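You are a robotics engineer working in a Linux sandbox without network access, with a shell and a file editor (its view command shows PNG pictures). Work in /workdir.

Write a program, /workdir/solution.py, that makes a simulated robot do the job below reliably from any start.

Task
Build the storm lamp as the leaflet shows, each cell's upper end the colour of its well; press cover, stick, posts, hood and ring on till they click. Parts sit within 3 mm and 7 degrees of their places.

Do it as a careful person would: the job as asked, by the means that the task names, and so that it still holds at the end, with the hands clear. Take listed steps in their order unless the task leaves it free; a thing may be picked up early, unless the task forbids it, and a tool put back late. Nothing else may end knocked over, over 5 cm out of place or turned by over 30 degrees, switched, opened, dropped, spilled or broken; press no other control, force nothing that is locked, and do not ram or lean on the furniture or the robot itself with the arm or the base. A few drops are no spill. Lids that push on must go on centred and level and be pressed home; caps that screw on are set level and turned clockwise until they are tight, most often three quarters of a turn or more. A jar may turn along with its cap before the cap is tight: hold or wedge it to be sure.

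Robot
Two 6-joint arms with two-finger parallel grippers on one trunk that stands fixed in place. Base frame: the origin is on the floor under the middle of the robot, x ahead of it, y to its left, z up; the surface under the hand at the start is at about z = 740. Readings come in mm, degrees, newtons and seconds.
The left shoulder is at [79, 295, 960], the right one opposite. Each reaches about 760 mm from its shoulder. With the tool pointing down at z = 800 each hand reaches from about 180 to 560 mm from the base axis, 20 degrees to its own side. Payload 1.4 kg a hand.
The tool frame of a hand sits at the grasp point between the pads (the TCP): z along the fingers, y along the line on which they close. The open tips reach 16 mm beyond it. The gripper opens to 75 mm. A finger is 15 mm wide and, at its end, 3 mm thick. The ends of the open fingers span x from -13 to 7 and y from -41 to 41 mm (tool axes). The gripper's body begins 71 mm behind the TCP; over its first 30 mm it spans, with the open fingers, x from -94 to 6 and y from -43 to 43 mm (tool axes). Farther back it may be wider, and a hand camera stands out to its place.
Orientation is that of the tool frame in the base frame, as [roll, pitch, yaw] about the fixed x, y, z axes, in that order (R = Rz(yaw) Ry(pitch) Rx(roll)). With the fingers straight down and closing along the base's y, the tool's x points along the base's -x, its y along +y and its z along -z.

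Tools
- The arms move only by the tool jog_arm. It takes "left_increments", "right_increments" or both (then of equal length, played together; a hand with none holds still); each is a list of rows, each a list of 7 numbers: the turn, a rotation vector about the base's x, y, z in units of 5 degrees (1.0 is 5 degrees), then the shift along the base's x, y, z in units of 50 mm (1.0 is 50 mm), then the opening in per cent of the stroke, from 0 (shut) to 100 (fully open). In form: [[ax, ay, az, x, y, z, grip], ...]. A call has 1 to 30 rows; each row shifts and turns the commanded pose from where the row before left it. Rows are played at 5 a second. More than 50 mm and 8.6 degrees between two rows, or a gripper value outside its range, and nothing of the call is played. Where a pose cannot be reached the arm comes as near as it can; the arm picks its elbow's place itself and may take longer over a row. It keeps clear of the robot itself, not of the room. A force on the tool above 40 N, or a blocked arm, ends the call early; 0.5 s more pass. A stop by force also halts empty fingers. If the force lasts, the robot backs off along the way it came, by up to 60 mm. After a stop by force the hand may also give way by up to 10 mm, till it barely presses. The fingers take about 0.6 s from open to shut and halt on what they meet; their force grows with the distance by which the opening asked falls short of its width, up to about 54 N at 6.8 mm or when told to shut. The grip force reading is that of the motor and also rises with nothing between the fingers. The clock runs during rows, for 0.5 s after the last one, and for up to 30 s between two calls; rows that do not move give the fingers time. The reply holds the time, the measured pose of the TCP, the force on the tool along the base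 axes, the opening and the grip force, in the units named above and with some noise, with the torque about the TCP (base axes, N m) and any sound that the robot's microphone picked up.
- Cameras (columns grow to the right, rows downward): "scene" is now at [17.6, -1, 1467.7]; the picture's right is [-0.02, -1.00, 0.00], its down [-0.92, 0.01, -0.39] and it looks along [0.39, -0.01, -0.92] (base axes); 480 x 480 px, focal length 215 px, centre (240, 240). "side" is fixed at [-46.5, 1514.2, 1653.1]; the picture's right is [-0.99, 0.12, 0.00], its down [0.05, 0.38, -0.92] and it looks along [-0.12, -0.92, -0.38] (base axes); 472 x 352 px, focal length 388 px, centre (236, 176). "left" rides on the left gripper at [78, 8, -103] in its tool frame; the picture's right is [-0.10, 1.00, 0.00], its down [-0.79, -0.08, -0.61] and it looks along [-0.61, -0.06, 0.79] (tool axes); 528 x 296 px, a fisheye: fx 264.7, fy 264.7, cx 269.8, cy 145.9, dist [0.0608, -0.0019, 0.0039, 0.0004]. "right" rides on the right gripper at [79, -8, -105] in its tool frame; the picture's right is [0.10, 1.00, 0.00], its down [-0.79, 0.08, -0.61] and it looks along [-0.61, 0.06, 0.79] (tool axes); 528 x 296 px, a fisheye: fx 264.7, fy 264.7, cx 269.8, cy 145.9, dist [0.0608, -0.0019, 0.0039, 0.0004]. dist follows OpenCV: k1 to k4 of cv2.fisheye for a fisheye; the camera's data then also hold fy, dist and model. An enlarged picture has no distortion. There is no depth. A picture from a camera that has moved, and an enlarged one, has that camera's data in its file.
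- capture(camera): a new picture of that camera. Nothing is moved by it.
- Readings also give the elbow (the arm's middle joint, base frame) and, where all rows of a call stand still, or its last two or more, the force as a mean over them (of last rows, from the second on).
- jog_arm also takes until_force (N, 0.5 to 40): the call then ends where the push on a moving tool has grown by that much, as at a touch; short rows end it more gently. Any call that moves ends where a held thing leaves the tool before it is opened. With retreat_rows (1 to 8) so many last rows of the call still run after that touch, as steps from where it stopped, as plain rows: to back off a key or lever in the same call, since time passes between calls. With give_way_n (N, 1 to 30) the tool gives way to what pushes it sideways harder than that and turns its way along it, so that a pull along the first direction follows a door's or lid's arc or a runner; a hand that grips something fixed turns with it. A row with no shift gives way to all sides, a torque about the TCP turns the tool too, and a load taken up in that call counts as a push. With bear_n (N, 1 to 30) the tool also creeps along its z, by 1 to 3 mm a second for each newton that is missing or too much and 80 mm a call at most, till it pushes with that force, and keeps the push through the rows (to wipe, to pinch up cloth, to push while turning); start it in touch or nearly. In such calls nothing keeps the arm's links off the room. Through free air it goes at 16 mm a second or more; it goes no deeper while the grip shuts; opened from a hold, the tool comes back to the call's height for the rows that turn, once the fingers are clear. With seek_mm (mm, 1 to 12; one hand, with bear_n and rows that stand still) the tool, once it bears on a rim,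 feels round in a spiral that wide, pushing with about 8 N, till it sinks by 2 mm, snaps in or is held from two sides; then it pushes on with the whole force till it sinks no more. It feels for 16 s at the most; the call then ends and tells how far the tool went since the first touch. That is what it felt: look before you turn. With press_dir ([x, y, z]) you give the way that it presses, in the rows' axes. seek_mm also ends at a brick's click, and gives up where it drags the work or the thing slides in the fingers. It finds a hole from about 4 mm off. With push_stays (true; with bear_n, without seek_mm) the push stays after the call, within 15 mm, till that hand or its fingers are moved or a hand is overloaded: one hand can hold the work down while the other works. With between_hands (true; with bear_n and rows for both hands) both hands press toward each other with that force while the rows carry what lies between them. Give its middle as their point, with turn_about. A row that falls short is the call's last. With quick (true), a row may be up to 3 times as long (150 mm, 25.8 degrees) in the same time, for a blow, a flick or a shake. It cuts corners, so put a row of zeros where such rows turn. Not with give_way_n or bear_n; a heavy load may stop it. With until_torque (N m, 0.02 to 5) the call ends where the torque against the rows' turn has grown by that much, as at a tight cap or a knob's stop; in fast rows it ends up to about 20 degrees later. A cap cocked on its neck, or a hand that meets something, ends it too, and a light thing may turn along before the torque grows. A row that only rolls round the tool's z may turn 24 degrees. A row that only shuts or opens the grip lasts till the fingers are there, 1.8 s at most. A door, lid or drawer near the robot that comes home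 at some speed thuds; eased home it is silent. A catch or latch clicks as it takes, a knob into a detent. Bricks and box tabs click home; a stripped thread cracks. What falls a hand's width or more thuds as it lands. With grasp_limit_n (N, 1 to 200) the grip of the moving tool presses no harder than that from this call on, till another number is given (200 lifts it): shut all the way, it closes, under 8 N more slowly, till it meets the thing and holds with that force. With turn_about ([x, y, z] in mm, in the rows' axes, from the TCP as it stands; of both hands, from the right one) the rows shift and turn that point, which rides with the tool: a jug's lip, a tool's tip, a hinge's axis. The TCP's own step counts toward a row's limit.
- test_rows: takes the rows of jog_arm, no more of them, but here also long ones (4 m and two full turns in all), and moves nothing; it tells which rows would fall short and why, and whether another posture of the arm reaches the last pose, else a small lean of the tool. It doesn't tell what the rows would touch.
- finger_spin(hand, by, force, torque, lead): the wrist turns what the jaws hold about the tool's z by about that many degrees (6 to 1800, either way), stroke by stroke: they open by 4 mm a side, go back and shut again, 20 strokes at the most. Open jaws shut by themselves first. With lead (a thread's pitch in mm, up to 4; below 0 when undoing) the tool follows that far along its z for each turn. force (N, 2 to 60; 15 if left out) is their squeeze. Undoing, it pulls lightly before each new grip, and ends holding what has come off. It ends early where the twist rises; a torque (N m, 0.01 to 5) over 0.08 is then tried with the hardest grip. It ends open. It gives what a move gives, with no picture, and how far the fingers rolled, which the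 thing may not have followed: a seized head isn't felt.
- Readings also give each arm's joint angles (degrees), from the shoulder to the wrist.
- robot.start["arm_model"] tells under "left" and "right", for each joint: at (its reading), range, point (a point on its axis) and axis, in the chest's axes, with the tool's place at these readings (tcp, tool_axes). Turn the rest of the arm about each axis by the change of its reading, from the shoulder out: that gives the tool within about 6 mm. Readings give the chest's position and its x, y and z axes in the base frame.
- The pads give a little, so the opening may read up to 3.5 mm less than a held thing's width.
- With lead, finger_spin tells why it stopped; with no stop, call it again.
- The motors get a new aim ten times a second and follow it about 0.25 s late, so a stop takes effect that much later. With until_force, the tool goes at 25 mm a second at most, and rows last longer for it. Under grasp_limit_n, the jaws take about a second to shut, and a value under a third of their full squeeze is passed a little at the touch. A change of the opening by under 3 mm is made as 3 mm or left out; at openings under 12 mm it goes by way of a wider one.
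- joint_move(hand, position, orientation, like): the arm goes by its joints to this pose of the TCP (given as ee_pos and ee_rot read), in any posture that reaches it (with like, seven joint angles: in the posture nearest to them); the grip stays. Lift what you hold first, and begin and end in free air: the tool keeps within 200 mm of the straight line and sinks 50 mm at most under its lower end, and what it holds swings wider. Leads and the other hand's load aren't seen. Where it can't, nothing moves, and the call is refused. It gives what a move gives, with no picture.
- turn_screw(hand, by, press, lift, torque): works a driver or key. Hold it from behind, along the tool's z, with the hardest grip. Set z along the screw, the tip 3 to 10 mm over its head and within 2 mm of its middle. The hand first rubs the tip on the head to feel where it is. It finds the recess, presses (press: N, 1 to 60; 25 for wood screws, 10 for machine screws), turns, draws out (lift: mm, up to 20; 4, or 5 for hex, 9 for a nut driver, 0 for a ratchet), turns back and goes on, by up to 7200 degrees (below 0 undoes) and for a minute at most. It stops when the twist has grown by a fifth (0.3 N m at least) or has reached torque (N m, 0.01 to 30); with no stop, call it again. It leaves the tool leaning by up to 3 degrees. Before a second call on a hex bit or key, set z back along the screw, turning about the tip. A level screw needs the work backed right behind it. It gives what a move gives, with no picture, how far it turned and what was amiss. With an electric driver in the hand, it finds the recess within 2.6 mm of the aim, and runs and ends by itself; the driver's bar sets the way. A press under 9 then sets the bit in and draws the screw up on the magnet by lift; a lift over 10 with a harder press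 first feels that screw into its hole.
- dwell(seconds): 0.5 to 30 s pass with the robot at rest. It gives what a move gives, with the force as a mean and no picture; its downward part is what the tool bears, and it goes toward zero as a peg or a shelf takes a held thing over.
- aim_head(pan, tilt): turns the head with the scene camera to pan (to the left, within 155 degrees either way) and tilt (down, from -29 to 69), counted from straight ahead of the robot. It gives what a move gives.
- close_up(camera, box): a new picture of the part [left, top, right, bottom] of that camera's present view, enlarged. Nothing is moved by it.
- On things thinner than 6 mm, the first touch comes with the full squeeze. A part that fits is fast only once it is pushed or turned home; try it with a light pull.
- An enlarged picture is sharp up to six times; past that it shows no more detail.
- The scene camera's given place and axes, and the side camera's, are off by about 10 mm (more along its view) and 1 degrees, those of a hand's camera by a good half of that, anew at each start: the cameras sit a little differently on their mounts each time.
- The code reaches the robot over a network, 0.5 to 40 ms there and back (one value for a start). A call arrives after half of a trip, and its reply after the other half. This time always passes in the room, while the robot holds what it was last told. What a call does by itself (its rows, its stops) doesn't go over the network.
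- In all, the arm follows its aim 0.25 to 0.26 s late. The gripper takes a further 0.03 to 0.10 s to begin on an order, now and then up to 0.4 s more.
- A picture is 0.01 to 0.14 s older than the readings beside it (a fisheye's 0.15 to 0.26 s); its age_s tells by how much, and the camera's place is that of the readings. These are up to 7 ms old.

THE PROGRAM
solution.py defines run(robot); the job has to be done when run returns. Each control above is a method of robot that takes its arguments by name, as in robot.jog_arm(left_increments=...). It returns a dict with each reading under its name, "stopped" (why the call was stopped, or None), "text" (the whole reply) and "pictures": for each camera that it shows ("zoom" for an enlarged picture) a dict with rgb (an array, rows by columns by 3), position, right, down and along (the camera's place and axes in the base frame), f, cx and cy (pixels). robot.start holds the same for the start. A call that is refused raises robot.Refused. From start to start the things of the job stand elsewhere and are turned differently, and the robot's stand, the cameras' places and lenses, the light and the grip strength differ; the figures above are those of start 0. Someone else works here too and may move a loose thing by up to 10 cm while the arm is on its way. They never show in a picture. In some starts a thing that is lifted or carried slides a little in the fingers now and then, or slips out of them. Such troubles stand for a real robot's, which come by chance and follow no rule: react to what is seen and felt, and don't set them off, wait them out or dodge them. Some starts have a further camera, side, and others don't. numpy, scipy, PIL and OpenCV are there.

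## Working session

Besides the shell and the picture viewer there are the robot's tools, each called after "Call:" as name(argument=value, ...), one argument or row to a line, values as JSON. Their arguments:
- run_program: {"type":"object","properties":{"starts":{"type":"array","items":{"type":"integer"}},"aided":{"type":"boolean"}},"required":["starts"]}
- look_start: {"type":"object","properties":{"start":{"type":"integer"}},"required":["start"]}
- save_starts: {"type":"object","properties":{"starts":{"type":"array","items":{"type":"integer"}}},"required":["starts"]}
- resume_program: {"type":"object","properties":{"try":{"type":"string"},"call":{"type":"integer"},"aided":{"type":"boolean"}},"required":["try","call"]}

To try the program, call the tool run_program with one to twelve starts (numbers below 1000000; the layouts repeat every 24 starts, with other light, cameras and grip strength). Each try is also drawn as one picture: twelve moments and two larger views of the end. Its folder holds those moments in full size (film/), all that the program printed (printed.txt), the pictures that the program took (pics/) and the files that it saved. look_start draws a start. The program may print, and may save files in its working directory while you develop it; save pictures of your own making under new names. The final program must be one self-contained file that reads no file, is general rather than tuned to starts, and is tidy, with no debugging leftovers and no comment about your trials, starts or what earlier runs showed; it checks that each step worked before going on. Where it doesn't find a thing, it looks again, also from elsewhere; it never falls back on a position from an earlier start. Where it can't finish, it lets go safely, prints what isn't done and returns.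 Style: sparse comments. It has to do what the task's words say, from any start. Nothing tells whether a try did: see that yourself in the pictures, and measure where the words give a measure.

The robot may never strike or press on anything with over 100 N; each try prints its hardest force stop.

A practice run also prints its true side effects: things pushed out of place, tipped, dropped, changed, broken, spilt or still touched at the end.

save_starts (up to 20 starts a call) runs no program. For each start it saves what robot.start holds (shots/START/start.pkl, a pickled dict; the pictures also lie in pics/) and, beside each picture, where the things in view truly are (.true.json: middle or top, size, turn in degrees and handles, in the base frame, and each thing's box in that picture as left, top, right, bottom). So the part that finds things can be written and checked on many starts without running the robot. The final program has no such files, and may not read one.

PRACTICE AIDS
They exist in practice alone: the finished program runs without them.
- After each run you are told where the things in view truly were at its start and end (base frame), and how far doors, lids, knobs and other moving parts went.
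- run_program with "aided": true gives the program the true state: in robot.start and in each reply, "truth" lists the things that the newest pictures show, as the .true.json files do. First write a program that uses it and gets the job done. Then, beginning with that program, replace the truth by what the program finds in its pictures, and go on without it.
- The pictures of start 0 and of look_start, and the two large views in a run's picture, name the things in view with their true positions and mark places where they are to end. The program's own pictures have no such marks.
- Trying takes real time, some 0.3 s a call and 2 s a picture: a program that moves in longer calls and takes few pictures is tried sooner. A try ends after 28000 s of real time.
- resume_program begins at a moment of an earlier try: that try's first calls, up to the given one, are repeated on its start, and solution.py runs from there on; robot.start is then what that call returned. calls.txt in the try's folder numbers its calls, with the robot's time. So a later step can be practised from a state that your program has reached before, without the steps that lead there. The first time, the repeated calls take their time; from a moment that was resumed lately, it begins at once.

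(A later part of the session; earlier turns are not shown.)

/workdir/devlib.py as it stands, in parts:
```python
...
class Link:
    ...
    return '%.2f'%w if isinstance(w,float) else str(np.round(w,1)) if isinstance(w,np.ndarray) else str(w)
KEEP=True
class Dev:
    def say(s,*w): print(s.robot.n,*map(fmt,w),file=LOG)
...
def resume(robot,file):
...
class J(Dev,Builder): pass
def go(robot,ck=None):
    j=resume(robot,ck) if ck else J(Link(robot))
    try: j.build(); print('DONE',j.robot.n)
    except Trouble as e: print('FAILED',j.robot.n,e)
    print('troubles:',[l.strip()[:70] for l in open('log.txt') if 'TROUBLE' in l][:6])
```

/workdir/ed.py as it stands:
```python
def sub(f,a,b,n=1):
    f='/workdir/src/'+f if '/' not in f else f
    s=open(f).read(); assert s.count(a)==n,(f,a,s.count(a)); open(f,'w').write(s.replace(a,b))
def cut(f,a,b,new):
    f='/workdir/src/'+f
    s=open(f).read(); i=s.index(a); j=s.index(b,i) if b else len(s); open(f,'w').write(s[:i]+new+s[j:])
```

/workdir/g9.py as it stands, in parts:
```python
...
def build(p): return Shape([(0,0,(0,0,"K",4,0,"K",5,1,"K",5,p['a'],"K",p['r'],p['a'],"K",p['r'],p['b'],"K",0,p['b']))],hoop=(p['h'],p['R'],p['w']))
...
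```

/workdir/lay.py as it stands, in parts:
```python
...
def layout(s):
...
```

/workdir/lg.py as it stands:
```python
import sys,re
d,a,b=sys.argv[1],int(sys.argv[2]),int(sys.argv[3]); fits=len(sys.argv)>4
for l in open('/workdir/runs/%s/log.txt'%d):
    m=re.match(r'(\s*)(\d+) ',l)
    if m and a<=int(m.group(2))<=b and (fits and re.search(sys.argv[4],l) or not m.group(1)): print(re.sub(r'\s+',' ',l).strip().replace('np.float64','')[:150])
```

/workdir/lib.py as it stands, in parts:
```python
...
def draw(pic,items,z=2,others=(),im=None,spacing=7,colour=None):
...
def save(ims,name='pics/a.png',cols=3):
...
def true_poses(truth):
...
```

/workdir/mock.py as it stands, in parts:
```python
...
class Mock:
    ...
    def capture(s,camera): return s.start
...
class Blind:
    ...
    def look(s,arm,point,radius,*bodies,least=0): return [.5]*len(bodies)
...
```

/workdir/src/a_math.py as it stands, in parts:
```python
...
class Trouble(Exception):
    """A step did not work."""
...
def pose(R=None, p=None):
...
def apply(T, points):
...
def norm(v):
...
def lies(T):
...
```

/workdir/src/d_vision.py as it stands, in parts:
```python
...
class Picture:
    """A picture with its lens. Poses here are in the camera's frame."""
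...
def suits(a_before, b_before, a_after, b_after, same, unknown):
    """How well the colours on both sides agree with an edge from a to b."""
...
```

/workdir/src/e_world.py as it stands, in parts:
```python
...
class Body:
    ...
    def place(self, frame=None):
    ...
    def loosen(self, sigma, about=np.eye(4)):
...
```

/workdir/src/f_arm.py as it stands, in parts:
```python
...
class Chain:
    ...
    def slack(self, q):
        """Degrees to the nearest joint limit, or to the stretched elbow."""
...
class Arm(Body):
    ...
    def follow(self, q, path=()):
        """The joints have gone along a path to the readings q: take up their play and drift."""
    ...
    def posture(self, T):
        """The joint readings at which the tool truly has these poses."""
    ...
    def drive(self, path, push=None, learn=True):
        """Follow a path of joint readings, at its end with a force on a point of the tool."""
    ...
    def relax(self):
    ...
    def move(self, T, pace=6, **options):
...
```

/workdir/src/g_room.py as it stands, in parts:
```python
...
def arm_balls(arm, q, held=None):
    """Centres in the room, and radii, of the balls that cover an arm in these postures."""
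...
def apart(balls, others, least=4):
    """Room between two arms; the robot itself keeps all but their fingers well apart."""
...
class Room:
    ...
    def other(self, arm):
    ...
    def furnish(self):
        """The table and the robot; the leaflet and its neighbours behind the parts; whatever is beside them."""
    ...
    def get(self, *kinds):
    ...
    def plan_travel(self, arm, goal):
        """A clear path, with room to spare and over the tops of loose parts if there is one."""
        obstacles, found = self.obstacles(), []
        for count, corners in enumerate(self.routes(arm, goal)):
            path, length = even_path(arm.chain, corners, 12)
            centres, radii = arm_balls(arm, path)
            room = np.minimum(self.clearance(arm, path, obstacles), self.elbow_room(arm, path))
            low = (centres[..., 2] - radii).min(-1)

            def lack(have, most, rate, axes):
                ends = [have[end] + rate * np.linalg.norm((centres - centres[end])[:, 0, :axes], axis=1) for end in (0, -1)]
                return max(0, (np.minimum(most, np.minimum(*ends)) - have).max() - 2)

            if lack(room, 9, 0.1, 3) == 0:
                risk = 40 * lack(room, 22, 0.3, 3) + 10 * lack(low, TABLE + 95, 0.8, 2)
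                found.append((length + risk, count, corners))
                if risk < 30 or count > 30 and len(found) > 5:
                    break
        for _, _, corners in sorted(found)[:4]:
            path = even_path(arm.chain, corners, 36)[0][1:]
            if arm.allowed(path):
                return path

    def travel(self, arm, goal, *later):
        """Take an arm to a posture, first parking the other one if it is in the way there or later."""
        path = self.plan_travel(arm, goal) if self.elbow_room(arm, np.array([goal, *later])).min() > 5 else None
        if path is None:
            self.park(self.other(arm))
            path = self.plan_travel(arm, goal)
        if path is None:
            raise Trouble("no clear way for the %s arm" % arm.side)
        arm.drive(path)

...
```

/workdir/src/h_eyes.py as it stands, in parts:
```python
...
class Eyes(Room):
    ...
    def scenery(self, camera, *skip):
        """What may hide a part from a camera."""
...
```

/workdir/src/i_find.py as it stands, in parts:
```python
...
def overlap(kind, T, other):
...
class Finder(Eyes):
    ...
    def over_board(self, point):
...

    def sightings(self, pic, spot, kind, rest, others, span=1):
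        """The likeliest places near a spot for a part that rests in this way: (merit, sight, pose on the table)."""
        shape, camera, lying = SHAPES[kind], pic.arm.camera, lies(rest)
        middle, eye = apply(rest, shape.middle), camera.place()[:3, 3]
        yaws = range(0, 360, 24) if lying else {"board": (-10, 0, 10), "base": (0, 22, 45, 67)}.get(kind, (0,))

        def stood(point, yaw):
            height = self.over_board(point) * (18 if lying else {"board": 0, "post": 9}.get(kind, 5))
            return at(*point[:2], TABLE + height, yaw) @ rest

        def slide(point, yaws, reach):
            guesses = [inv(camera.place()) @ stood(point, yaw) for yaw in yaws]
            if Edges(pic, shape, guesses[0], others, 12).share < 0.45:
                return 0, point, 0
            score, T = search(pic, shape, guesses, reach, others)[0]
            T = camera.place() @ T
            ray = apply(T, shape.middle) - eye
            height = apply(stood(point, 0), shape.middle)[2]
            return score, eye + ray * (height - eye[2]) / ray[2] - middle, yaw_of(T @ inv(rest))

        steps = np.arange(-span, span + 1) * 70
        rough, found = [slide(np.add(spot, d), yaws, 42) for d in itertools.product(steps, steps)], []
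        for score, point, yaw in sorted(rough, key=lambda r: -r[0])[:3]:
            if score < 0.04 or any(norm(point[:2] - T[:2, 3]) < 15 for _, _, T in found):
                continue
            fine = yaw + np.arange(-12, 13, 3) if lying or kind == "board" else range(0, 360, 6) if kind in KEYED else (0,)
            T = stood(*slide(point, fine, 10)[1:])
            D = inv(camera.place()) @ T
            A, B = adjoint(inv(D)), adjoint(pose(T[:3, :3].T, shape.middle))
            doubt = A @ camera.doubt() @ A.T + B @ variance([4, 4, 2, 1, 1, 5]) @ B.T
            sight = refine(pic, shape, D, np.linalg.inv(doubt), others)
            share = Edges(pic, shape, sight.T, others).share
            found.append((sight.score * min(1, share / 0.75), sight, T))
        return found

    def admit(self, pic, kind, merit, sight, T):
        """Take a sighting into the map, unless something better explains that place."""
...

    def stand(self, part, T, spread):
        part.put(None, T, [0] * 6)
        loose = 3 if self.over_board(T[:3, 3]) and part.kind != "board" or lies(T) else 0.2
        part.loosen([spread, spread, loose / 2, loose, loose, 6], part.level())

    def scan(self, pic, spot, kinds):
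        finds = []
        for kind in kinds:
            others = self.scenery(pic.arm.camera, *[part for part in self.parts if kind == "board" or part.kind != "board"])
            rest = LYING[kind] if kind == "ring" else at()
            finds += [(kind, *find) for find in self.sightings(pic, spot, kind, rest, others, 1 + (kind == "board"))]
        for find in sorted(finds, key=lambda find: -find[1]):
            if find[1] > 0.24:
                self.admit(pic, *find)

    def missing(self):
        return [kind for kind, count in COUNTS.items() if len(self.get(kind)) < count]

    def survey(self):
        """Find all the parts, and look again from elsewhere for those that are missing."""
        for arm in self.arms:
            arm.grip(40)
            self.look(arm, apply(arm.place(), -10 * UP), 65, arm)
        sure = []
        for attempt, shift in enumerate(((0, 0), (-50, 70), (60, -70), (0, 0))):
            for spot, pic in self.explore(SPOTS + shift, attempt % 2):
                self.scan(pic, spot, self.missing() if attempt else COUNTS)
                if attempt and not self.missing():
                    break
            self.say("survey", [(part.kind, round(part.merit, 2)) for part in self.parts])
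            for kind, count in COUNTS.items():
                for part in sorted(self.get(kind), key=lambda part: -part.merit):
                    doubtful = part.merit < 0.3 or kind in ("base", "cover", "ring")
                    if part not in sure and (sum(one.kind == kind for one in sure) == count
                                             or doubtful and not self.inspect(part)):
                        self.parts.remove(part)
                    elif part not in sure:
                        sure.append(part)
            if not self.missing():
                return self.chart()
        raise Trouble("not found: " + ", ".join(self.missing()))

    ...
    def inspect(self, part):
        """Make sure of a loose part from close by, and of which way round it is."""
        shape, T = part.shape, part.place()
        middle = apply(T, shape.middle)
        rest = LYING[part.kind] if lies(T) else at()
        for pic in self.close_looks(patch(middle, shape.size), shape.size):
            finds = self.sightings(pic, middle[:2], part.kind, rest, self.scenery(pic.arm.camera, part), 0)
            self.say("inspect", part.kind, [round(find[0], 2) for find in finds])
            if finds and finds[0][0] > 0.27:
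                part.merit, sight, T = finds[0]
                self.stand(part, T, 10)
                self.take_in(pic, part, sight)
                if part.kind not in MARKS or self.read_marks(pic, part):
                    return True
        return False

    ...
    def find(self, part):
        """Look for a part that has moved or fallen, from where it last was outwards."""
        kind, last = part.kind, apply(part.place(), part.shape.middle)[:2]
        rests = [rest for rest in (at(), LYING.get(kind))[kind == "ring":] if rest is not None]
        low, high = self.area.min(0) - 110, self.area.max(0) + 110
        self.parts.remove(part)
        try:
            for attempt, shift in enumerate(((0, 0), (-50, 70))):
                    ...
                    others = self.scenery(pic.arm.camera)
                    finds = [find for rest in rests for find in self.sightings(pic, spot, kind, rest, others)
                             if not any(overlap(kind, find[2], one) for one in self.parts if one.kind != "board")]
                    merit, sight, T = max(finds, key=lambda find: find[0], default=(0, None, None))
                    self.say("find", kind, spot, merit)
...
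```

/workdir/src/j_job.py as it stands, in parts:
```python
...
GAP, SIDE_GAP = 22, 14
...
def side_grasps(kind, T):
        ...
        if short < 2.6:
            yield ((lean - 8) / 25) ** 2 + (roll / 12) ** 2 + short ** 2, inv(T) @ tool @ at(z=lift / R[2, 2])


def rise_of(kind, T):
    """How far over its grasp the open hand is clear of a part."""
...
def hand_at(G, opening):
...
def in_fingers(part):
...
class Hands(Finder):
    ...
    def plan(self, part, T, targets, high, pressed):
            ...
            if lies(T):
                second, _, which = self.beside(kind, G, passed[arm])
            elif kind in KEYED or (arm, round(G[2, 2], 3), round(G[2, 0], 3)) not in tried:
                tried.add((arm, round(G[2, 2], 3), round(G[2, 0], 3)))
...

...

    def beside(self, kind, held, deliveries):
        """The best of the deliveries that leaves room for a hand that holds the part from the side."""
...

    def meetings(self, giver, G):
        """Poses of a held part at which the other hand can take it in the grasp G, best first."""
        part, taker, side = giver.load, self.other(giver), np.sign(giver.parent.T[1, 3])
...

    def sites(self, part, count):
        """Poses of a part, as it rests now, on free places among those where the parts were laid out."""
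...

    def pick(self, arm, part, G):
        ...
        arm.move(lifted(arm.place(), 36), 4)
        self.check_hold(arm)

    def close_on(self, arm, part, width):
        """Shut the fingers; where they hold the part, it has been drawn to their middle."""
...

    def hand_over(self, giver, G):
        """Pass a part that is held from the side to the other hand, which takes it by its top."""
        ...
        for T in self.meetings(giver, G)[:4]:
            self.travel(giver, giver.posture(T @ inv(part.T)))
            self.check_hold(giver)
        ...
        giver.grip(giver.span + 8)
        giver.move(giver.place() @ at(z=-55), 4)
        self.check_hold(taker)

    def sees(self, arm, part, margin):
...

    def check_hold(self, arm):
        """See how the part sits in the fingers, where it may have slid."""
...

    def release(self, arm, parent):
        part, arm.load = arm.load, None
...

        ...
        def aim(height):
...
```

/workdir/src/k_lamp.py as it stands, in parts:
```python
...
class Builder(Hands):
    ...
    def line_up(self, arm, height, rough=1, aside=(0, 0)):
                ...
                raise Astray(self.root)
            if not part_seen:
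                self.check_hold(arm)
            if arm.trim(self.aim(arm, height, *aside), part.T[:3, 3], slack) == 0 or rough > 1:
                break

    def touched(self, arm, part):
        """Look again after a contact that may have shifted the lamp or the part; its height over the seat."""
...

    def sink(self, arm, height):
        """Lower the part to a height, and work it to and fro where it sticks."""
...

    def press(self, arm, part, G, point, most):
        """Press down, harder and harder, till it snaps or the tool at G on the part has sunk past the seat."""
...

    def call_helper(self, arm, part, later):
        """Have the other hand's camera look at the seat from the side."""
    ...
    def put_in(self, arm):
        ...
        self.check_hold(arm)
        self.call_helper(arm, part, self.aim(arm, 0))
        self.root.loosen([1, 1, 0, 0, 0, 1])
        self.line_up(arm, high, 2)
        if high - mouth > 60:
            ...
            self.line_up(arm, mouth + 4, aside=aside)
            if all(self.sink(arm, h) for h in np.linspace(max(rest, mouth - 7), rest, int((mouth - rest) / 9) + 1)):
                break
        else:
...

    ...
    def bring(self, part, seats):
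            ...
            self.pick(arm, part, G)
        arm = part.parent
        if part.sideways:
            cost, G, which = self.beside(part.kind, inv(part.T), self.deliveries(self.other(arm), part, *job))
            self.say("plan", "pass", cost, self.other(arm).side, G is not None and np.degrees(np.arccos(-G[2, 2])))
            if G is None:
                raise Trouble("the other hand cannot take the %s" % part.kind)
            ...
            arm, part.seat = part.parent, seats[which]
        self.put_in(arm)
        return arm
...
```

View /workdir/runs/027_start1/film/10_1012s.png

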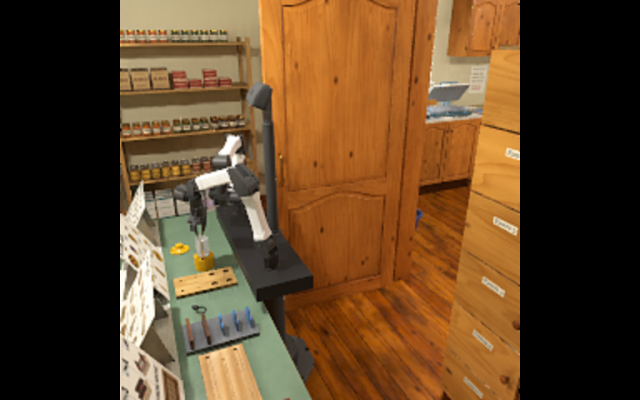

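```bash
cd /workdir && cat > q2.py <<'E'
from ed import *
# hand-over and holding
sub('j_job.py','''        giver.move(giver.place() @ at(z=-55), 4)
        self.check_hold(taker)
''','''        giver.move(giver.place() @ at(z=-55), 4)
''')
sub('j_job.py','''            yield ((lean - 8) / 25) ** 2 + (roll / 12) ** 2 + short ** 2, inv(T) @ tool @ at(z=lift / R[2, 2])
''','''            blind = kind == "ring" and yaw == 0
            yield ((lean - 8) / 25) ** 2 + (roll / 12) ** 2 + short ** 2 + 4 * blind, inv(T) @ tool @ at(z=lift / R[2, 2])
''')
cut('j_job.py','    def check_hold(','    def release(','''    def check_hold(self, arm, helpers=()):
        """See how the part sits in the fingers, where it may have slid."""
        part = arm.load
        for spread in (1, 4):
            part.loosen(spread * np.array([1, 0.2, 1.5, 0.5, 3, 2]), in_fingers(part))
            for eye in (arm, *helpers):
                score, = self.look(eye, apply(part.place(), part.shape.middle), part.shape.size + 10 * spread, part, least=0.22)
                if score is not None and score > 0.22:
                    return
        raise Trouble("the %s sits badly in the fingers" % part.kind)

''')
sub('k_lamp.py','''        self.check_hold(arm)
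        self.call_helper(arm, part, self.aim(arm, 0))
''','''        self.call_helper(arm, part, self.aim(arm, 0))
        self.check_hold(arm, self.helpers)
''')
sub('k_lamp.py','''            if not part_seen:
                self.check_hold(arm)
''','''            if not part_seen:
                self.check_hold(arm, self.helpers)
''')
sub('g_room.py','''        path = self.plan_travel(arm, goal) if self.elbow_room''','''        if arm.chain.slack(np.array([goal, *later])).min() < 0:
            raise Trouble("out of the %s arm's reach" % arm.side)
        path = self.plan_travel(arm, goal) if self.elbow_room''')
sub('g_room.py','''        obstacles, found = self.obstacles(), []
''','''        if arm.chain.slack(goal) < 0:
            return None
        obstacles, found = self.obstacles(), []
''')
# sinking
cut('k_lamp.py','    def sink(','    def press(','''    def sink(self, arm, height, slack):
        """Lower the part to a height, and work it to and fro where it sticks."""
        part = arm.load
        arm.move(self.aim(arm, height - 1), 2, learn=False)
        if self.touched(arm, part) < height + slack:
            return True
        self.say("stuck at", height)
        turns = np.radians(np.arange(0, 721, 60))
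        path = [self.aim(arm, height - 1, r * np.cos(a), r * np.sin(a)) for a, r in zip(turns, 1.5 * np.sin(turns / 4))]
        arm.drive(arm.posture(np.array(path)), push=(-3 * UP, part.T[:3, 3]))
        arm.relax()
        return self.touched(arm, part) < height + slack

''')
sub('k_lamp.py','''            if all(self.sink(arm, h) for h in np.linspace(max(rest, mouth - 7), rest, int((mouth - rest) / 9) + 1)):
''','''            if self.sink(arm, max(rest, mouth - 7), 1.8) and (mouth - 7 < rest or self.sink(arm, rest, 6)):
''')
# finder
cut('i_find.py','    def sightings(','        def slide(','''    def sockets(self, kind):
        """Where the board can hold a part upright."""
        return [apply(board.place(), [x, y, z]) for board in self.get("board") for x, y, r, z in HOLES
                if 0 < r - SHAPES[kind].radius < 1.5]

    def floor(self, kind, point, lying=False):
        """The height at which a part rests at a point; None where it cannot stand."""
        if kind == "board" or not self.over_board(point):
            return TABLE
        return TABLE + 18 if lying else next((p[2] for p in self.sockets(kind) if norm(p[:2] - point[:2]) < 12), None)

    def sightings(self, pic, spot, kind, rest, others, span=1):
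        """The likeliest places near a spot for a part that rests in this way: (merit, sight, pose on the table)."""
        shape, camera, lying = SHAPES[kind], pic.arm.camera, lies(rest)
        middle, eye = apply(rest, shape.middle), camera.place()[:3, 3]
        yaws = range(0, 360, 24) if lying else {"board": (-10, 0, 10), "base": (0, 22, 45, 67)}.get(kind, (0,))

        def stood(point, yaw):
            return at(*point[:2], self.floor(kind, point, lying) or TABLE, yaw) @ rest

''')
sub('i_find.py','''        for score, point, yaw in sorted(rough, key=lambda r: -r[0])[:3]:
''','''        rough = sorted([r for r in rough if self.floor(kind, r[1], lying)], key=lambda r: -r[0])[:3]
        held = [slide(p, (0,), 9) for p in self.sockets(kind) if not lying and norm(p[:2] - spot) < 42 + 110 * span]
        for score, point, yaw in held + rough:
''')
sub('i_find.py','''        return found

    def admit(''','''        return sorted(found, key=lambda find: -find[0])

    def admit(''')
cut('i_find.py','    def scan(','    def missing(','''    def scan(self, pic, spot, kinds):
        for group in [kind for kind in kinds if kind == "board"], [kind for kind in kinds if kind != "board"]:
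            finds = []
            for kind in group:
                others = self.scenery(pic.arm.camera, *[part for part in self.parts if "board" == kind or "board" != part.kind])
                rest = LYING[kind] if kind == "ring" else at()
                finds += [(kind, *find) for find in self.sightings(pic, spot, kind, rest, others, 1 + (kind == "board"))]
            for find in sorted(finds, key=lambda find: -find[1]):
                if find[1] > 0.24:
                    self.admit(pic, *find)
        self.parts = [part for part in self.parts if self.floor(part.kind, part.T[:3, 3], lies(part.T))]

''')
sub('./devlib.py','''    j=resume(robot,ck) if ck else J(Link(robot))
''','''    if isinstance(ck,list):
        ck=min(ck,key=lambda c:sum(norm(a.read_pose[:3,3]-robot.start[a.side+'_ee_pos']) for a in pickle.load(open('/workdir/runs/'+c,'rb')).arms)); print(ck)
    j=resume(robot,ck) if ck else J(Link(robot))
    if ck and j.area is not None and FURNISH: j.furnish()
''')
sub('./devlib.py','KEEP=True','KEEP=True; FURNISH=True')
E
python q2.py; cat d5.py
```

```text
from devlib import *
import dev2
from lay import layout
for st in map(int,sys.argv[1:]):
    d='runs/025_start%d/'%st; j=pickle.load(open(glob.glob(d+'ck_first*')[0],'rb')); V=pickle.load(open(d+'survey.pkl','rb')); TR=true_poses(layout(st%24)); t0=time.time()
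    for side,qs,pics in V:
        for a,(q,w) in zip(j.arms,qs): a.follow(q); a.width=w
        for s,dd in pics:
            pic=Picture({**dd,'rgb':cv2.imdecode(dd['png'],1)}); pic.arm=j.arms[side=='right']; j.scan(pic,s,COUNTS)
    o=[]
    for k in COUNTS:
        for p in sorted(j.get(k),key=lambda p:-p.merit):
            dist,T=min([(norm(apply(p.T,p.shape.middle)[:2]-apply(Tt,p.shape.middle)[:2]),Tt) for n,Tt,_ in TR if n==k],key=lambda x:x[0])
            dy=wrap(yaw_of(p.T)-yaw_of(T)-90*(k=='board'),180 if k=='hood' else 360)
            o.append('%s %.2f %s'%(k[:4],p.merit,'FALSE' if dist>30 else '%d'%dist+('/%d'%dy if k in KEYED+('board',) else '')))
    print(st,'%ds'%(time.time()-t0),' | '.join(o),flush=True)
```

```bash
cd /workdir && export OMP_NUM_THREADS=1 && (python d5.py 24 25 27 29 31 33 > /tmp/a.txt 2>&1 & python d5.py 36 38 41 43 46 47 > /tmp/b.txt 2>&1; wait); cat /tmp/a.txt /tmp/b.txt | cut -c1-330
```

```text
24 83s boar 0.54 2/0 | base 0.50 2/0 | cove 0.45 1/0 | hood 0.52 1/0 | glob 0.58 2 | refl 0.39 6 | ring 0.42 3/0 | red  0.58 2 | red  0.54 3 | blac 0.39 9 | blac 0.37 6
25 88s boar 0.57 0/0 | base 0.50 2/-1 | cove 0.39 3/0 | hood 0.48 4/0 | glob 0.68 5 | refl 0.38 6 | ring 0.49 1/-1 | red  0.51 3 | red  0.34 4 | blac 0.36 2 | blac 0.32 7
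27 75s boar 0.55 5/0 | base 0.42 4/0 | cove 0.43 4/0 | hood 0.43 5/0 | glob 0.62 5 | refl 0.41 6 | ring 0.35 5/3 | red  0.48 6 | red  0.37 4 | blac 0.35 5 | blac 0.34 6
29 76s boar 0.59 4/0 | base 0.55 6/0 | cove 0.39 3/0 | hood 0.41 7/0 | glob 0.50 10 | refl 0.38 10 | ring 0.57 3/0 | red  0.55 4 | red  0.55 4 | blac 0.42 4 | blac 0.42 3
31 84s boar 0.46 4/0 | base 0.55 4/0 | cove 0.42 6/0 | hood 0.50 5/0 | glob 0.62 6 | refl 0.44 7 | red  0.50 4 | red  0.47 5 | blac 0.37 6 | blac 0.34 13
33 84s boar 0.47 6/0 | base 0.47 5/0 | cove 0.46 2/0 | hood 0.51 4/0 | glob 0.57 4 | refl 0.39 1 | ring 0.37 6/-8 | red  0.49 7 | red  0.47 7 | blac 0.34 3 | blac 0.34 3
36 87s boar 0.52 21/-1 | base 0.50 17/-2 | cove 0.43 7/-1 | hood 0.45 12/-2 | glob 0.54 14 | refl 0.36 11 | ring 0.50 14/-1 | ring 0.25 FALSE | red  0.50 16 | red  0.44 22 | blac 0.43 19 | blac 0.31 FALSE
38 80s boar 0.51 4/0 | base 0.53 4/0 | cove 0.43 5/0 | hood 0.48 4/0 | glob 0.56 4 | refl 0.39 0 | ring 0.42 3/0 | red  0.53 5 | red  0.49 5 | blac 0.37 6 | blac 0.37 6
41 79s boar 0.55 2/0 | base 0.51 2/0 | cove 0.37 13/-2 | hood 0.49 3/0 | glob 0.59 3 | refl 0.38 3 | ring 0.24 8/-47 | red  0.55 3 | red  0.55 2 | blac 0.38 7 | blac 0.36 6
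43 80s boar 0.50 11/-1 | base 0.51 12/-1 | cove 0.42 16/177 | hood 0.45 17/-2 | glob 0.56 20 | refl 0.36 17 | ring 0.45 9/0 | red  0.43 6 | red  0.34 4 | blac 0.35 8
46 84s boar 0.57 3/0 | base 0.57 5/0 | cove 0.46 4/0 | hood 0.50 3/0 | glob 0.63 2 | refl 0.40 4 | ring 0.54 4/0 | red  0.54 4 | red  0.38 2 | blac 0.38 2 | blac 0.37 6
47 88s boar 0.58 0/0 | base 0.54 0/0 | cove 0.46 1/0 | hood 0.50 1/0 | glob 0.59 1 | refl 0.43 2 | ring 0.44 1/0 | red  0.58 0 | red  0.57 0 | blac 0.44 0 | blac 0.44 0
```

```bash
cd /workdir && export OMP_NUM_THREADS=1 && cat > q3.py <<'E'
from devlib import *
import dev2
from lay import layout
st=int(sys.argv[1])
d='runs/025_start%d/'%st; j=pickle.load(open(glob.glob(d+'ck_first*')[0],'rb')); V=pickle.load(open(d+'survey.pkl','rb')); TR=true_poses(layout(st%24))
B=[T for n,T,_ in TR if n=='board'][0]@at(yaw=90)
print(B[:3,3],[(n,apply(inv(B),T[:3,3]).round()) for n,T,_ in TR if 'cell' in n])
ims=[]
for side,qs,pics in V:
    for a,(q,w) in zip(j.arms,qs): a.follow(q); a.width=w
    for s,dd in pics:
        pic=Picture({**dd,'rgb':cv2.imdecode(dd['png'],1)}); pic.arm=j.arms[side=='right']; j.scan(pic,s,['board','black cell'])
        b=j.get('board')
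        print(s,[(round(p.merit,2),apply(inv(b[0].T),p.T[:3,3]).round() if b else p.T[:3,3].round()) for p in j.get('black cell')])
        if norm(np.array(s)-B[:2,3])<230: ims.append(draw(pic,[(p.shape,p.place(pic.arm.camera)) for p in j.parts],1))
save(ims[:6])
E
python q3.py 36
```

```text
[375. 131. 740.] [('red cell', array([-63., 110.,   0.])), ('red cell', array([ -43., -110.,    0.])), ('black cell', array([-99., -41.,   5.])), ('black cell', array([-34., -40.,   5.]))]
(390, -120) []
(390, 40) [(np.float64(0.26), array([ -32., -107.,    0.]))]
(390, -280) [(np.float64(0.26), array([ -32., -107.,    0.]))]
(230, -120) [(np.float64(0.26), array([ -32., -107.,    0.]))]
(550, 40) [(np.float64(0.26), array([ -32., -107.,    0.]))]
(230, -280) [(np.float64(0.26), array([ -32., -107.,    0.]))]
(550, -120) [(np.float64(0.26), array([ -32., -107.,    0.]))]
(230, 40) [(np.float64(0.26), array([ -32., -107.,    0.]))]
(390, 200) [(np.float64(0.26), array([ -45., -132.,    0.])), (np.float64(0.4), array([-35., -40.,   5.])), (np.float64(0.29), array([-64., 110.,  -0.]))]
(230, 200) [(np.float64(0.26), array([ -45., -132.,    0.])), (np.float64(0.4), array([-35., -40.,   5.])), (np.float64(0.29), array([-64., 110.,  -0.]))]
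(550, 200) [(np.float64(0.26), array([ -45., -132.,    0.])), (np.float64(0.4), array([-35., -40.,   5.])), (np.float64(0.29), array([-64., 110.,  -0.]))]
(550, -280) [(np.float64(0.26), array([ -45., -132.,    0.])), (np.float64(0.4), array([-35., -40.,   5.])), (np.float64(0.29), array([-64., 110.,  -0.]))]
(390, 360) [(np.float64(0.26), array([ -45., -132.,    0.])), (np.float64(0.4), array([-35., -40.,   5.])), (np.float64(0.29), array([-64., 110.,  -0.]))]
(230, 360) [(np.float64(0.26), array([ -45., -132.,    0.])), (np.float64(0.4), array([-35., -40.,   5.])), (np.float64(0.29), array([-64., 110.,  -0.]))]
(550, 360) [(np.float64(0.26), array([ -45., -132.,    0.])), (np.float64(0.4), array([-35., -40.,   5.])), (np.float64(0.29), array([-64., 110.,  -0.]))]
(390, -440) [(np.float64(0.26), array([ -45., -132.,    0.])), (np.float64(0.4), array([-35., -40.,   5.])), (np.float64(0.29), array([-64., 110.,  -0.]))]
(230, -440) [(np.float64(0.26), array([ -45., -132.,    0.])), (np.float64(0.4), array([-35., -40.,   5.])), (np.float64(0.29), array([-64., 110.,  -0.]))]
(550, -440) [(np.float64(0.26), array([ -45., -132.,    0.])), (np.float64(0.4), array([-35., -40.,   5.])), (np.float64(0.29), array([-64., 110.,  -0.]))]
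```

View /workdir/pics/a.png

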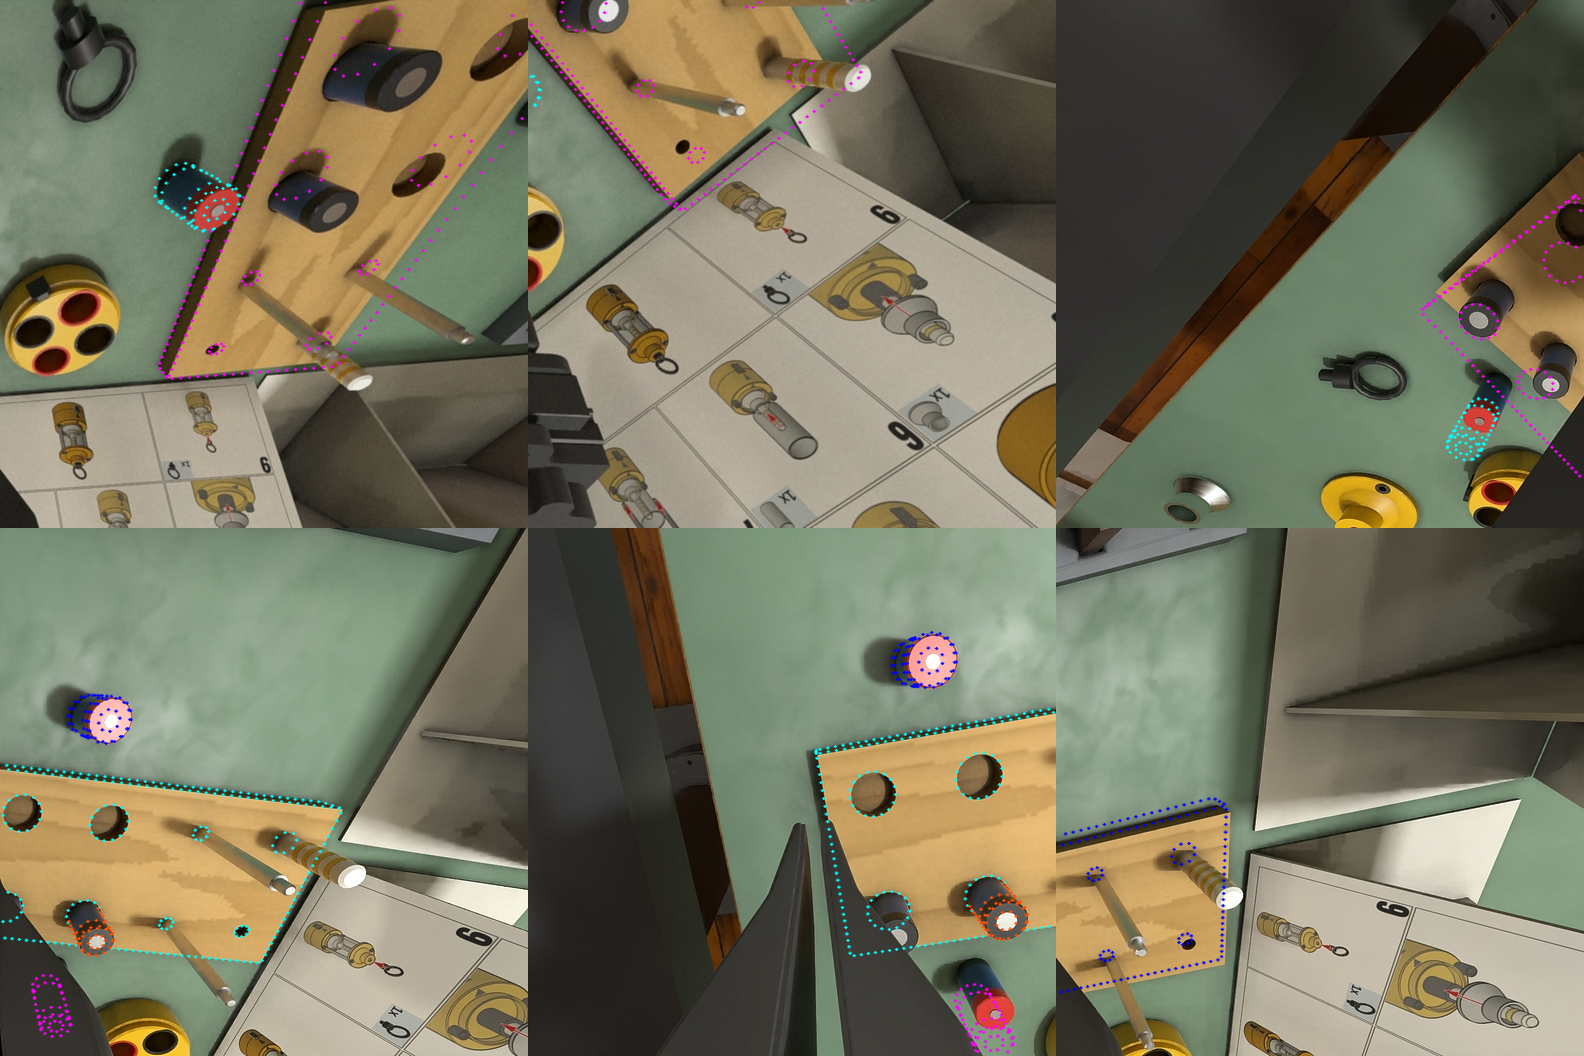

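```bash
cd /workdir && cat > q2.py <<'E'
from ed import *
sub('i_find.py','''                    doubtful = part.merit < 0.3 or kind in ("base", "cover", "ring")
''','''                    doubtful = part.merit < 0.45 or kind in ("base", "cover", "ring")
''')
cut('i_find.py','''            finds = self.sightings(pic, middle[:2], part.kind, rest, self.scenery(pic.arm.camera, part), 0)''','''                part.merit, sight, T = finds[0]''','''            others = self.scenery(pic.arm.camera, part)
            finds = [(*find, kind) for kind in (CELLS if part.kind in CELLS else [part.kind])
                     for find in self.sightings(pic, middle[:2], kind, rest, others, 0)]
            merit, sight, T, kind = max(finds, key=lambda find: find[0], default=(0, None, None, None))
            self.say("inspect", part.kind, [round(find[0], 2) for find in finds], kind)
            if merit > 0.27 and kind == part.kind and not self.taken(kind, T, part):
''')
sub('i_find.py','''                part.merit, sight, T = finds[0]
''','''                part.merit = merit
''')
sub('i_find.py','''                             if not any(overlap(kind, find[2], one) for one in self.parts if one.kind != "board")]
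''','''                             if not self.taken(kind, find[2], part)]
''')
sub('i_find.py','''    def stand(self, part, T, spread):
''','''    def taken(self, kind, T, part):
        return kind != "board" and any(overlap(kind, T, one) for one in self.parts if one is not part and one.kind != "board")

    def stand(self, part, T, spread):
''')
E
python q2.py; export OMP_NUM_THREADS=1; (python t4.py 0 1 2 3 4 5 6 7 8 9 10 11 > /tmp/a.txt 2>&1 & python t4.py 12 13 14 15 16 17 18 19 20 21 22 23 > /tmp/b.txt 2>&1; wait); cat /tmp/a.txt /tmp/b.txt | sed 's/ M[0-9]* \[[^]]*\] \[[^]]*\]/ M/' | cut -c1-200
```

```text
0 [273.   5.] |RELAY 16>2 |cov 6l10 |rin 1r10 |pas 1l20 M [ 325  101 1022] 19s
1 [303.  -6.] NV |rin 2l13 |pas 1r20 M [279  74 938] 31s
2 [290.   2.] |RELAY 12>1 |rin 1l10 |pas 1r20 M [ 361  -42 1046] 28s
3 [ 277. -161.] |rin 3l21 |pas 2r20 M [270 104 909] 11s
4 [299.  -9.] |rin 4l21 |pas 2r20 M [278  71 936] 15s
5 [502. -60.] |pos 7l40 |rin 4l10 |pas 4r30 M [ 282  -48 1073] 11s
6 [ 390. -110.] |rin 1l0 |pas 1r10 M [280  78 941] 10s
7 [428. -65.] |rin 2l0 |pas 1r20 M [ 282  -46 1075] 14s
8 [349. -56.] |rin 3l21 |pas 2r20 M [236 143 907] 10s
9 [311.  -8.] |rin 2r10 |pas 1l20 M [ 280   50 1024] 15s
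10 [422. -94.] |RELAY 12>4 |rin 3l21 |pas 2r20 M [236 143 908] 24s
11 [359. -52.] |RELAY inf>1 |rin 1l10 |pas 1r20 M [ 312  -40 1093] 22s
12 [435. -48.] |rin 3l21 |pas 2r20 M [301 118 920] 15s
13 [403. -92.] |RELAY 14>6 |rin 6l21 |pas 1r20 M [ 232  -23 1077] 14s
14 [490. -60.] |RELAY inf>4 |pos 7l40 |rin 4l10 |pas 4r30 M [ 381 -121 1080] 10s
15 [368. -66.] |RELAY inf>4 |rin 4r10 |pas 4l30 M [ 311  107 1045] 13s
16 [ 384. -112.] |RELAY 12>1 |rin 1l10 |pas 1r10 M [327  76 894] 17s
17 [543. -42.] |RELAY 12>10 |sti 8l40 |pos 8r40 |pos 6l30 |RELAY 12>10 |rin 12l31 |pas 10r50 M [302 -54 992] 17s
18 [292.  17.] |rin 4l13 |pas 1r10 M [ 384  143 1017] 12s
19 [449. -57.] |pos 6r40 |rin 3l21 |pas 2r20 M [290  86 889] 11s
Traceback (most recent call last):
  File "/workdir/t4.py", line 27, in <module>
    t=time.time(); j=M(Link(Mock(st))); j.st=st; j.out=[]; j.build()
                                                           ~~~~~~~^^
  File "/tmp/_lamp_1000.py", line 2071, in build
    self.persist(lambda: self.fit(part, seats), "the %s is not fitted" % part.kind)
    ~~~~~~~~~~~~^^^^^^^^^^^^^^^^^^^^^^^^^^^^^^^^^^^^^^^^^^^^^^^^^^^^^^^^^^^^^^^^^^^
  File "/workdir/t4.py", line 17, in persist
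    try: super().persist(work,f)
         ~~~~~~~~~~~~~~~^^^^^^^^
  File "/tmp/_lamp_1000.py", line 2023, in persist
    if work():
       ~~~~^^
  File "/tmp/_lamp_1000.py", line 2071, in <lambda>
    self.persist(lambda: self.fit(part, seats), "the %s is not fitted" % part.kind)
                         ~~~~~~~~^^^^^^^^^^^^^
  File "/tmp/_lamp_1000.py", line 2032, in fit
    arm = self.push_home(part) if part.parent is self.host(part) else self.bring(part, seats)
                                                                      ~~~~~~~~~~^^^^^^^^^^^^^
  File "/tmp/_lamp_1000.py", line 1965, in bring
    self.hand_over(arm, G)
    ~~~~~~~~~~~~~~^^^^^^^^
  File "/tmp/_lamp_1000.py", line 1684, in hand_over
    for T in self.meetings(giver, G)[:4]:
             ~~~~~~~~~~~~~^^^^^^^^^^
  File "/tmp/_lamp_1000.py", line 1631, in meetings
    self.say("meetings", len(cost), np.sort(cost)[:3], np.r_[q[0][cost.argmin()], q[1][cost.argmin()]].round(), T[cost.argmin(), :3, 3])
                                                                  ~~~~~~~~~~~^^
ValueError: attempt to get argmin of an empty sequence
```

```bash
cd /workdir && export OMP_NUM_THREADS=1; cat > q3.py <<'E'
from t4 import *
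class N(M):
    def meetings(s,giver,G):
        print(giver.side,'held',inv(giver.load.T).round(2),'G',G.round(2),sep='\n'); return super().meetings(giver,G)
j=N(Link(Mock(20))); j.st=20; j.out=[]
try: j.build()
except Exception as e: print(e,j.out)
E
python q3.py
```

```text
left
held
[[-0.   -1.    0.   -0.  ]
 [ 0.51 -0.   -0.86  4.89]
 [ 0.86  0.    0.51 14.01]
 [ 0.    0.    0.    1.  ]]
G
[[ 0.    1.   -0.    0.  ]
 [ 0.94 -0.   -0.34  2.95]
 [-0.34  0.   -0.94 50.55]
 [ 0.    0.    0.    1.  ]]
attempt to get argmin of an empty sequence ['|rin 5l20', '|pas 1r20']
```

```bash
cd /workdir && cat > q2.py <<'E'
from ed import *
cut('j_job.py','    def beside(','    def meetings(','''    def beside(self, kind, held, deliveries, count):
        """The best few of the deliveries that leave room for a hand that holds the part from the side."""
        giver, width, best = hand_at(held, SIDES[kind][2] + 8), GRIPS[kind][0], [(np.inf, None, None)] * count
        for cost, G, which in deliveries:
            if cost < best[-1][0]:
                room = min(apart(hand_at(G, opening), giver, 0) for opening in (width, width + GAP))
                cost += (max(0, 12 - room) / 3) ** 2 if room > 3 else np.inf
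                best = sorted(best + [(cost, G, which)], key=lambda way: way[0])[:count]
        return best

''')
sub('j_job.py','''self.beside(kind, G, passed[arm])
''','''self.beside(kind, G, passed[arm], 1)[0]
''')
sub('j_job.py','''which the other hand can take it in the grasp G, best first."""''','''which the other hand can take it in the grasp G, best first: cost, pose."""''')
cut('j_job.py','''        self.say("meetings"''','    def sites(','''        return [(cost[i], T[i]) for i in np.argsort(cost)[:40] if cost[i] < np.inf
                and apart(arm_balls(giver, q[0][i]), arm_balls(taker, q[1][i]), 30) > 0]

''')
cut('j_job.py','''    def hand_over(''','''            self.travel(giver, giver.posture(T @ inv(part.T)))''','''    def hand_over(self, giver, *job):
        """Pass a part that is held from the side to the other hand, which takes it by its top; which target that suits."""
        part, taker, width = giver.load, self.other(giver), GRIPS[giver.load.kind][0]
        rise, deliveries = rise_of(part.kind, at()), self.deliveries(taker, part, *job)
        ways = [(first + second, T, G, which) for first, G, which in self.beside(part.kind, inv(part.T), deliveries, 10)
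                if G is not None for second, T in self.meetings(giver, G)[:2]]
        for cost, T, G, which in sorted(ways, key=lambda way: way[0])[:5]:
            self.say("plan", "pass", cost, taker.side, np.degrees(np.arccos(-G[2, 2])), T[:3, 3])
''')
sub('j_job.py','''        giver.move(giver.place() @ at(z=-55), 4)
''','''        giver.move(giver.place() @ at(z=-55), 4)
        return which
''')
cut('k_lamp.py','''        arm = part.parent
        if part.sideways:''','''        self.put_in(arm)''','''        if part.sideways:
            part.seat = seats[self.hand_over(part.parent, *job)]
        arm = part.parent
''')
E
python q2.py; export OMP_NUM_THREADS=1; (python t4.py 20 21 22 0 1 2 3 4 5 6 7 8  > /tmp/a.txt 2>&1 & python t4.py 23 9 10 11 12 13 14 15 16 17 18 19 > /tmp/b.txt 2>&1; wait); cat /tmp/a.txt /tmp/b.txt | cut -c1-200
```

```text
20 [414. -40.] |rin 5l20 |pas 7r30 15s
21 [319.  -6.] |rin 3l21 |pas 4r20 12s
22 [377.   7.] |rin 2l21 |pas 4r20 14s
0 [273.   5.] |RELAY 16>2 |cov 6l10 |rin 1r10 |pas 4l20 14s
1 [303.  -6.] NV |rin 2l13 |pas 4r20 24s
2 [290.   2.] |RELAY 12>1 |rin 1l10 |pas 3r10 23s
3 [ 277. -161.] |rin 3l21 |pas 4r20 10s
4 [299.  -9.] |rin 4l21 |pas 4r20 14s
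5 [502. -60.] |pos 7l40 |rin 4l10 |pas 6r30 9s
6 [ 390. -110.] |rin 1l0 |pas 3r10 9s
7 [428. -65.] |rin 2l0 |pas 4r20 12s
8 [349. -56.] |rin 3l21 |pas 4r20 8s
23 [535. -53.] |RELAY 14>12 |sti 8l40 |pos 7r40 |RELAY 14>10 |rin 14l16 |pas 9r33 17s
9 [311.  -8.] |rin 2r10 |pas 3l20 14s
10 [422. -94.] |RELAY 12>4 |rin 3l21 |pas 4r20 20s
11 [359. -52.] |RELAY inf>1 |rin 1l10 |pas 3r20 17s
12 [435. -48.] |rin 3l21 |pas 4r20 12s
13 [403. -92.] |RELAY 14>6 |rin 6l21 |pas 2r20 14s
14 [490. -60.] |RELAY inf>4 |pos 7l40 |rin 4l10 |pas 6r30 9s
15 [368. -66.] |RELAY inf>4 |rin 4r10 |pas 7l30 12s
16 [ 384. -112.] |RELAY 12>1 |rin 1l10 |pas 3r10 15s
17 [543. -42.] |RELAY 12>10 |sti 8l40 |pos 8r40 |pos 6l30 |RELAY 12>10 |rin 12l31 |pas 13r50 14s
18 [292.  17.] |rin 4l13 |pas 3r10 10s
19 [449. -57.] |pos 6r40 |rin 3l21 |pas 4r20 10s
```

```bash
cd /workdir
cat > solution.py <<'E'
import sys; sys.path.insert(0,'/workdir')
from devlib import *
def run(robot):
    j=resume(robot,'027_start1/ck_s10_641.pkl')
    drive=Arm.drive
    def d(s,path,*a,**k):
        try: return drive(s,path,*a,**k)
        except Trouble:
            pickle.dump((path,s.q,s.place()),open('stop.pkl','wb')); j.say('STOPPED AT',s.side,s.q,s.place()[:3,3],'from',path[0],'to',path[-1]); s.robot.capture(camera=s.side); j.furnish(); raise
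    Arm.drive=d
    mark=J.mark
    def m(s,n):
        if n=='s11': s.furnish()
        mark(s,n)
    J.mark=m
    try: j.build(); print('DONE',j.robot.n)
    except Trouble as e: print('FAILED',j.robot.n,e)
E
```

```text
(no output)
```

Call:
resume_program(
  try="027_start1",
  call=641,
)

```text
start 1: the program ran to its end; ended at 1256 s after 156 calls; force stops 0; side effects: none; picture: runs/028_start1/film.png
truly, at the start (base frame, mm): lamp base middle [302.0, -6.0, 757.0], turned -102.0 degrees; lamp cell middle [418.0, -82.0, 765.0], turned -8.0 degrees; lamp cell middle [270.0, 259.0, 765.0], turned -40.0 degrees; lamp cell middle [221.0, 99.0, 770.0], turned 90.0 degrees; lamp cell middle [286.0, 99.0, 770.0], turned 90.0 degrees; reflector middle [416.0, -373.0, 753.0], turned -30.0 degrees; clear globe middle [200.0, -358.0, 784.0], turned -33.0 degrees; cell cover middle [247.0, -174.0, 770.0], turned -150.0 degrees; light stick middle [421.0, 179.0, 781.0], turned -90.0 degrees; guard post middle [356.0, 179.0, 798.0], turned -90.0 degrees; guard post middle [356.0, 99.0, 798.0], turned -90.0 degrees; lamp hood middle [394.0, -224.0, 756.0], turned -9.0 degrees; carrying ring middle [375.0, 320.0, 748.0], turned -133.0 degrees; lamp parts board middle [321.0, 139.0, 749.0], turned -90.0 degrees; storm lamp leaflet middle [574.0, 2.0, 873.0], turned -90.0 degrees; cross divider middle [262.0, 485.0, 782.0], turned -90.0 degrees
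truly, at the end (base frame, mm): lamp base middle [299.0, -7.0, 757.0], turned -102.0 degrees; lamp cell middle [285.0, 15.0, 771.0], turned 87.0 degrees; lamp cell middle [314.0, -29.0, 771.0], turned -81.0 degrees; lamp cell middle [321.0, 7.0, 771.0], turned 46.0 degrees; clear globe middle [301.0, -7.0, 851.0], turned -104.0 degrees; cell cover middle [300.0, -7.0, 796.0], turned -102.0 degrees; light stick middle [300.0, -7.0, 850.0], turned 153.0 degrees; guard post middle [308.0, 32.0, 856.0], turned -177.0 degrees; guard post middle [291.0, -45.0, 856.0], turned -163.0 degrees; lamp hood middle [300.0, -7.0, 912.0], turned 78.0 degrees; carrying ring middle [300.0, -7.0, 949.0], turned -102.0 degrees; short mould wall middle [370.0, 485.0, 771.0], turned -90.0 degrees; short mould wall middle [428.0, 485.0, 771.0], turned -90.0 degrees; skimming bowl leaflet middle [576.0, -435.0, 873.0], turned 90.0 degrees; picnic box leaflet middle [576.0, 439.0, 873.0], turned 90.0 degrees; cross divider middle [314.0, 485.0, 782.0], turned -90.0 degrees
DONE 797
```

```bash
cd /workdir; python lg.py 028_start1 641 800; ls runs/028_start1/pics | tail -5
```

```text
641 ===== s10 t=1
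641 plan hood 3.61 right 0.08
643 STOP the right forearm leant on something, up to 49 N | hardest press of base, trunk or arm so far: 48 N | stopped in row 15 (right hand): the arm
643 STOPPED AT right [ 47.8 -57.4 23.2 -14. -4.3 -76.9] [ 128.8 -181. 1106.6] from [ 60. -24.8 35. -16.2 -15.6 -89.6] to [ 20.9 24.2 25.4 -52.1 -0.3 8
644 TROUBLE the right arm was stopped
645 plan hood 1.89 right 20.08
657 width 37.10
663 view 39 2.61
668 off [ 3.4 3.3 23.4 -0.1 -0.2 -1.5] [1.8 1.2 0. ]
673 off [ 0.5 0.1 10.1 -0.1 -0.4 0.3] [-1.6 -0.7 -1.6]
677 off [ 0.2 -0.2 13.5 -0. 0.1 -0.1] [-0.3 -0.6 -1. ]
680 off [ 1.7 -1. 8.7 -0.1 -0.2 -0.2] [2.2 1.7 4.6]
680 stuck at 4.50
684 off [ 1.9 -1. 9. -0.1 0.3 -0.1] [-0.9 0. -0.2]
687 off [ 2.3 0.7 11.3 0. -0.3 -0.2] [ 0.9 0.3 -0.3]
691 off [ 0.3 -1.5 11.5 -0.6 0.2 0. ] [0.2 2.1 0. ]
695 off [ 1.1 -0.2 11.1 -0.4 0. -0.1] [ 0.5 1.3 -0.3]
698 off [ 1. -0.1 11.3 -0.4 0. -0.1] [-1. 0.6 -1.9]
704 off [ 0. 0.2 3. -0.4 0.2 -0.1] [-0.6 -0.2 -0.6]
705 press 6 [ 0.1 -0.3 1.3 -0.3 0. 0.1] [1.1 1.7 2.4] hardest press of base, trunk or arm so far: 48 N
706 press 12 [ 0.7 -0.1 -0.6 -0.2 -0.2 0.1] [-0.1 0.9 8.7] hardest press of base, trunk or arm so far: 48 N
707 press 18 [ 2.2 -0.5 -2.1 -0.4 -0.6 0.1] [ 0.1 1.4 15.9] hardest press of base, trunk or arm so far: 48 N
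708 press 24 [ 3.3 -1.4 -4.5 -0.6 -0.8 0.1] [-1.4 -0.3 21.2] heard: snap | hardest press of base, trunk or arm so far: 48 N
711 off [-0.1 0.4 -0.2 -0.1 -0.1 -0. ] [-0.4 1.4 1.6]
715 off [-0.3 0.1 0. -0. -0.1 -0. ] [-0.8 -2.1 -1.2]
715 left at [-0.3 0.1 0. -0. -0.1 -0. ] True
715 ===== s11 t=11
715 plan ring 2.26 left 12.78
730 width 18.60
732 plan pass 3.71 right 20.00 [304.3 -56.1 998. ]
753 width 42.60
759 view 64 1.84
764 off [ 1.9 1.2 29.7 0.4 -0.5 0.2] [0.6 1. 0.4]
769 off [-0.3 -0.8 15.5 -0.3 -0.3 -0. ] [2.9 1.5 0.6]
774 off [ 0.2 1. 16. 0.2 -0.4 -0.3] [-0.2 0.2 -0.2]
779 off [-0.4 0.3 16.1 0.1 -0.2 -0.4] [ 0.2 1. -1.5]
782 off [ 0.1 -0.1 8.3 0.1 0. 0.2] [ 0.7 1.3 -0.1]
783 press 6 [ 1. -0.5 7.1 -0. -0.2 0.2] [0.6 0.8 2.6] hardest press of base, trunk or arm so far: 48 N
784 press 12 [ 2.5 -1.3 0.9 -0.4 -0.7 0.2] [ 0. -0.2 6.5] hardest press of base, trunk or arm so far: 48 N
785 press 18 [ 2.5 -2. -1.7 -0.4 -0.4 0.1] [ 0.1 -0.4 14.8] hardest press of base, trunk or arm so far: 48 N
786 press 24 [ 3.5 -3.8 -4.3 -0.5 -0.7 0.3] [ 1.1 -0.1 20.3] heard: snap | hardest press of base, trunk or arm so far: 48 N
789 off [-0. 0.3 0.3 0.5 0.1 0.2] [4. 2.8 4.1]
793 off [-0. 0. 0.4 -0.2 0. -0. ] [1.2 0.9 1. ]
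793 left at [-0. 0. 0.4 -0.2 0. -0. ] True
793 ===== s12 t=22
847_zoom.png
850_zoom.json
850_zoom.png
851_zoom.json
851_zoom.png
```

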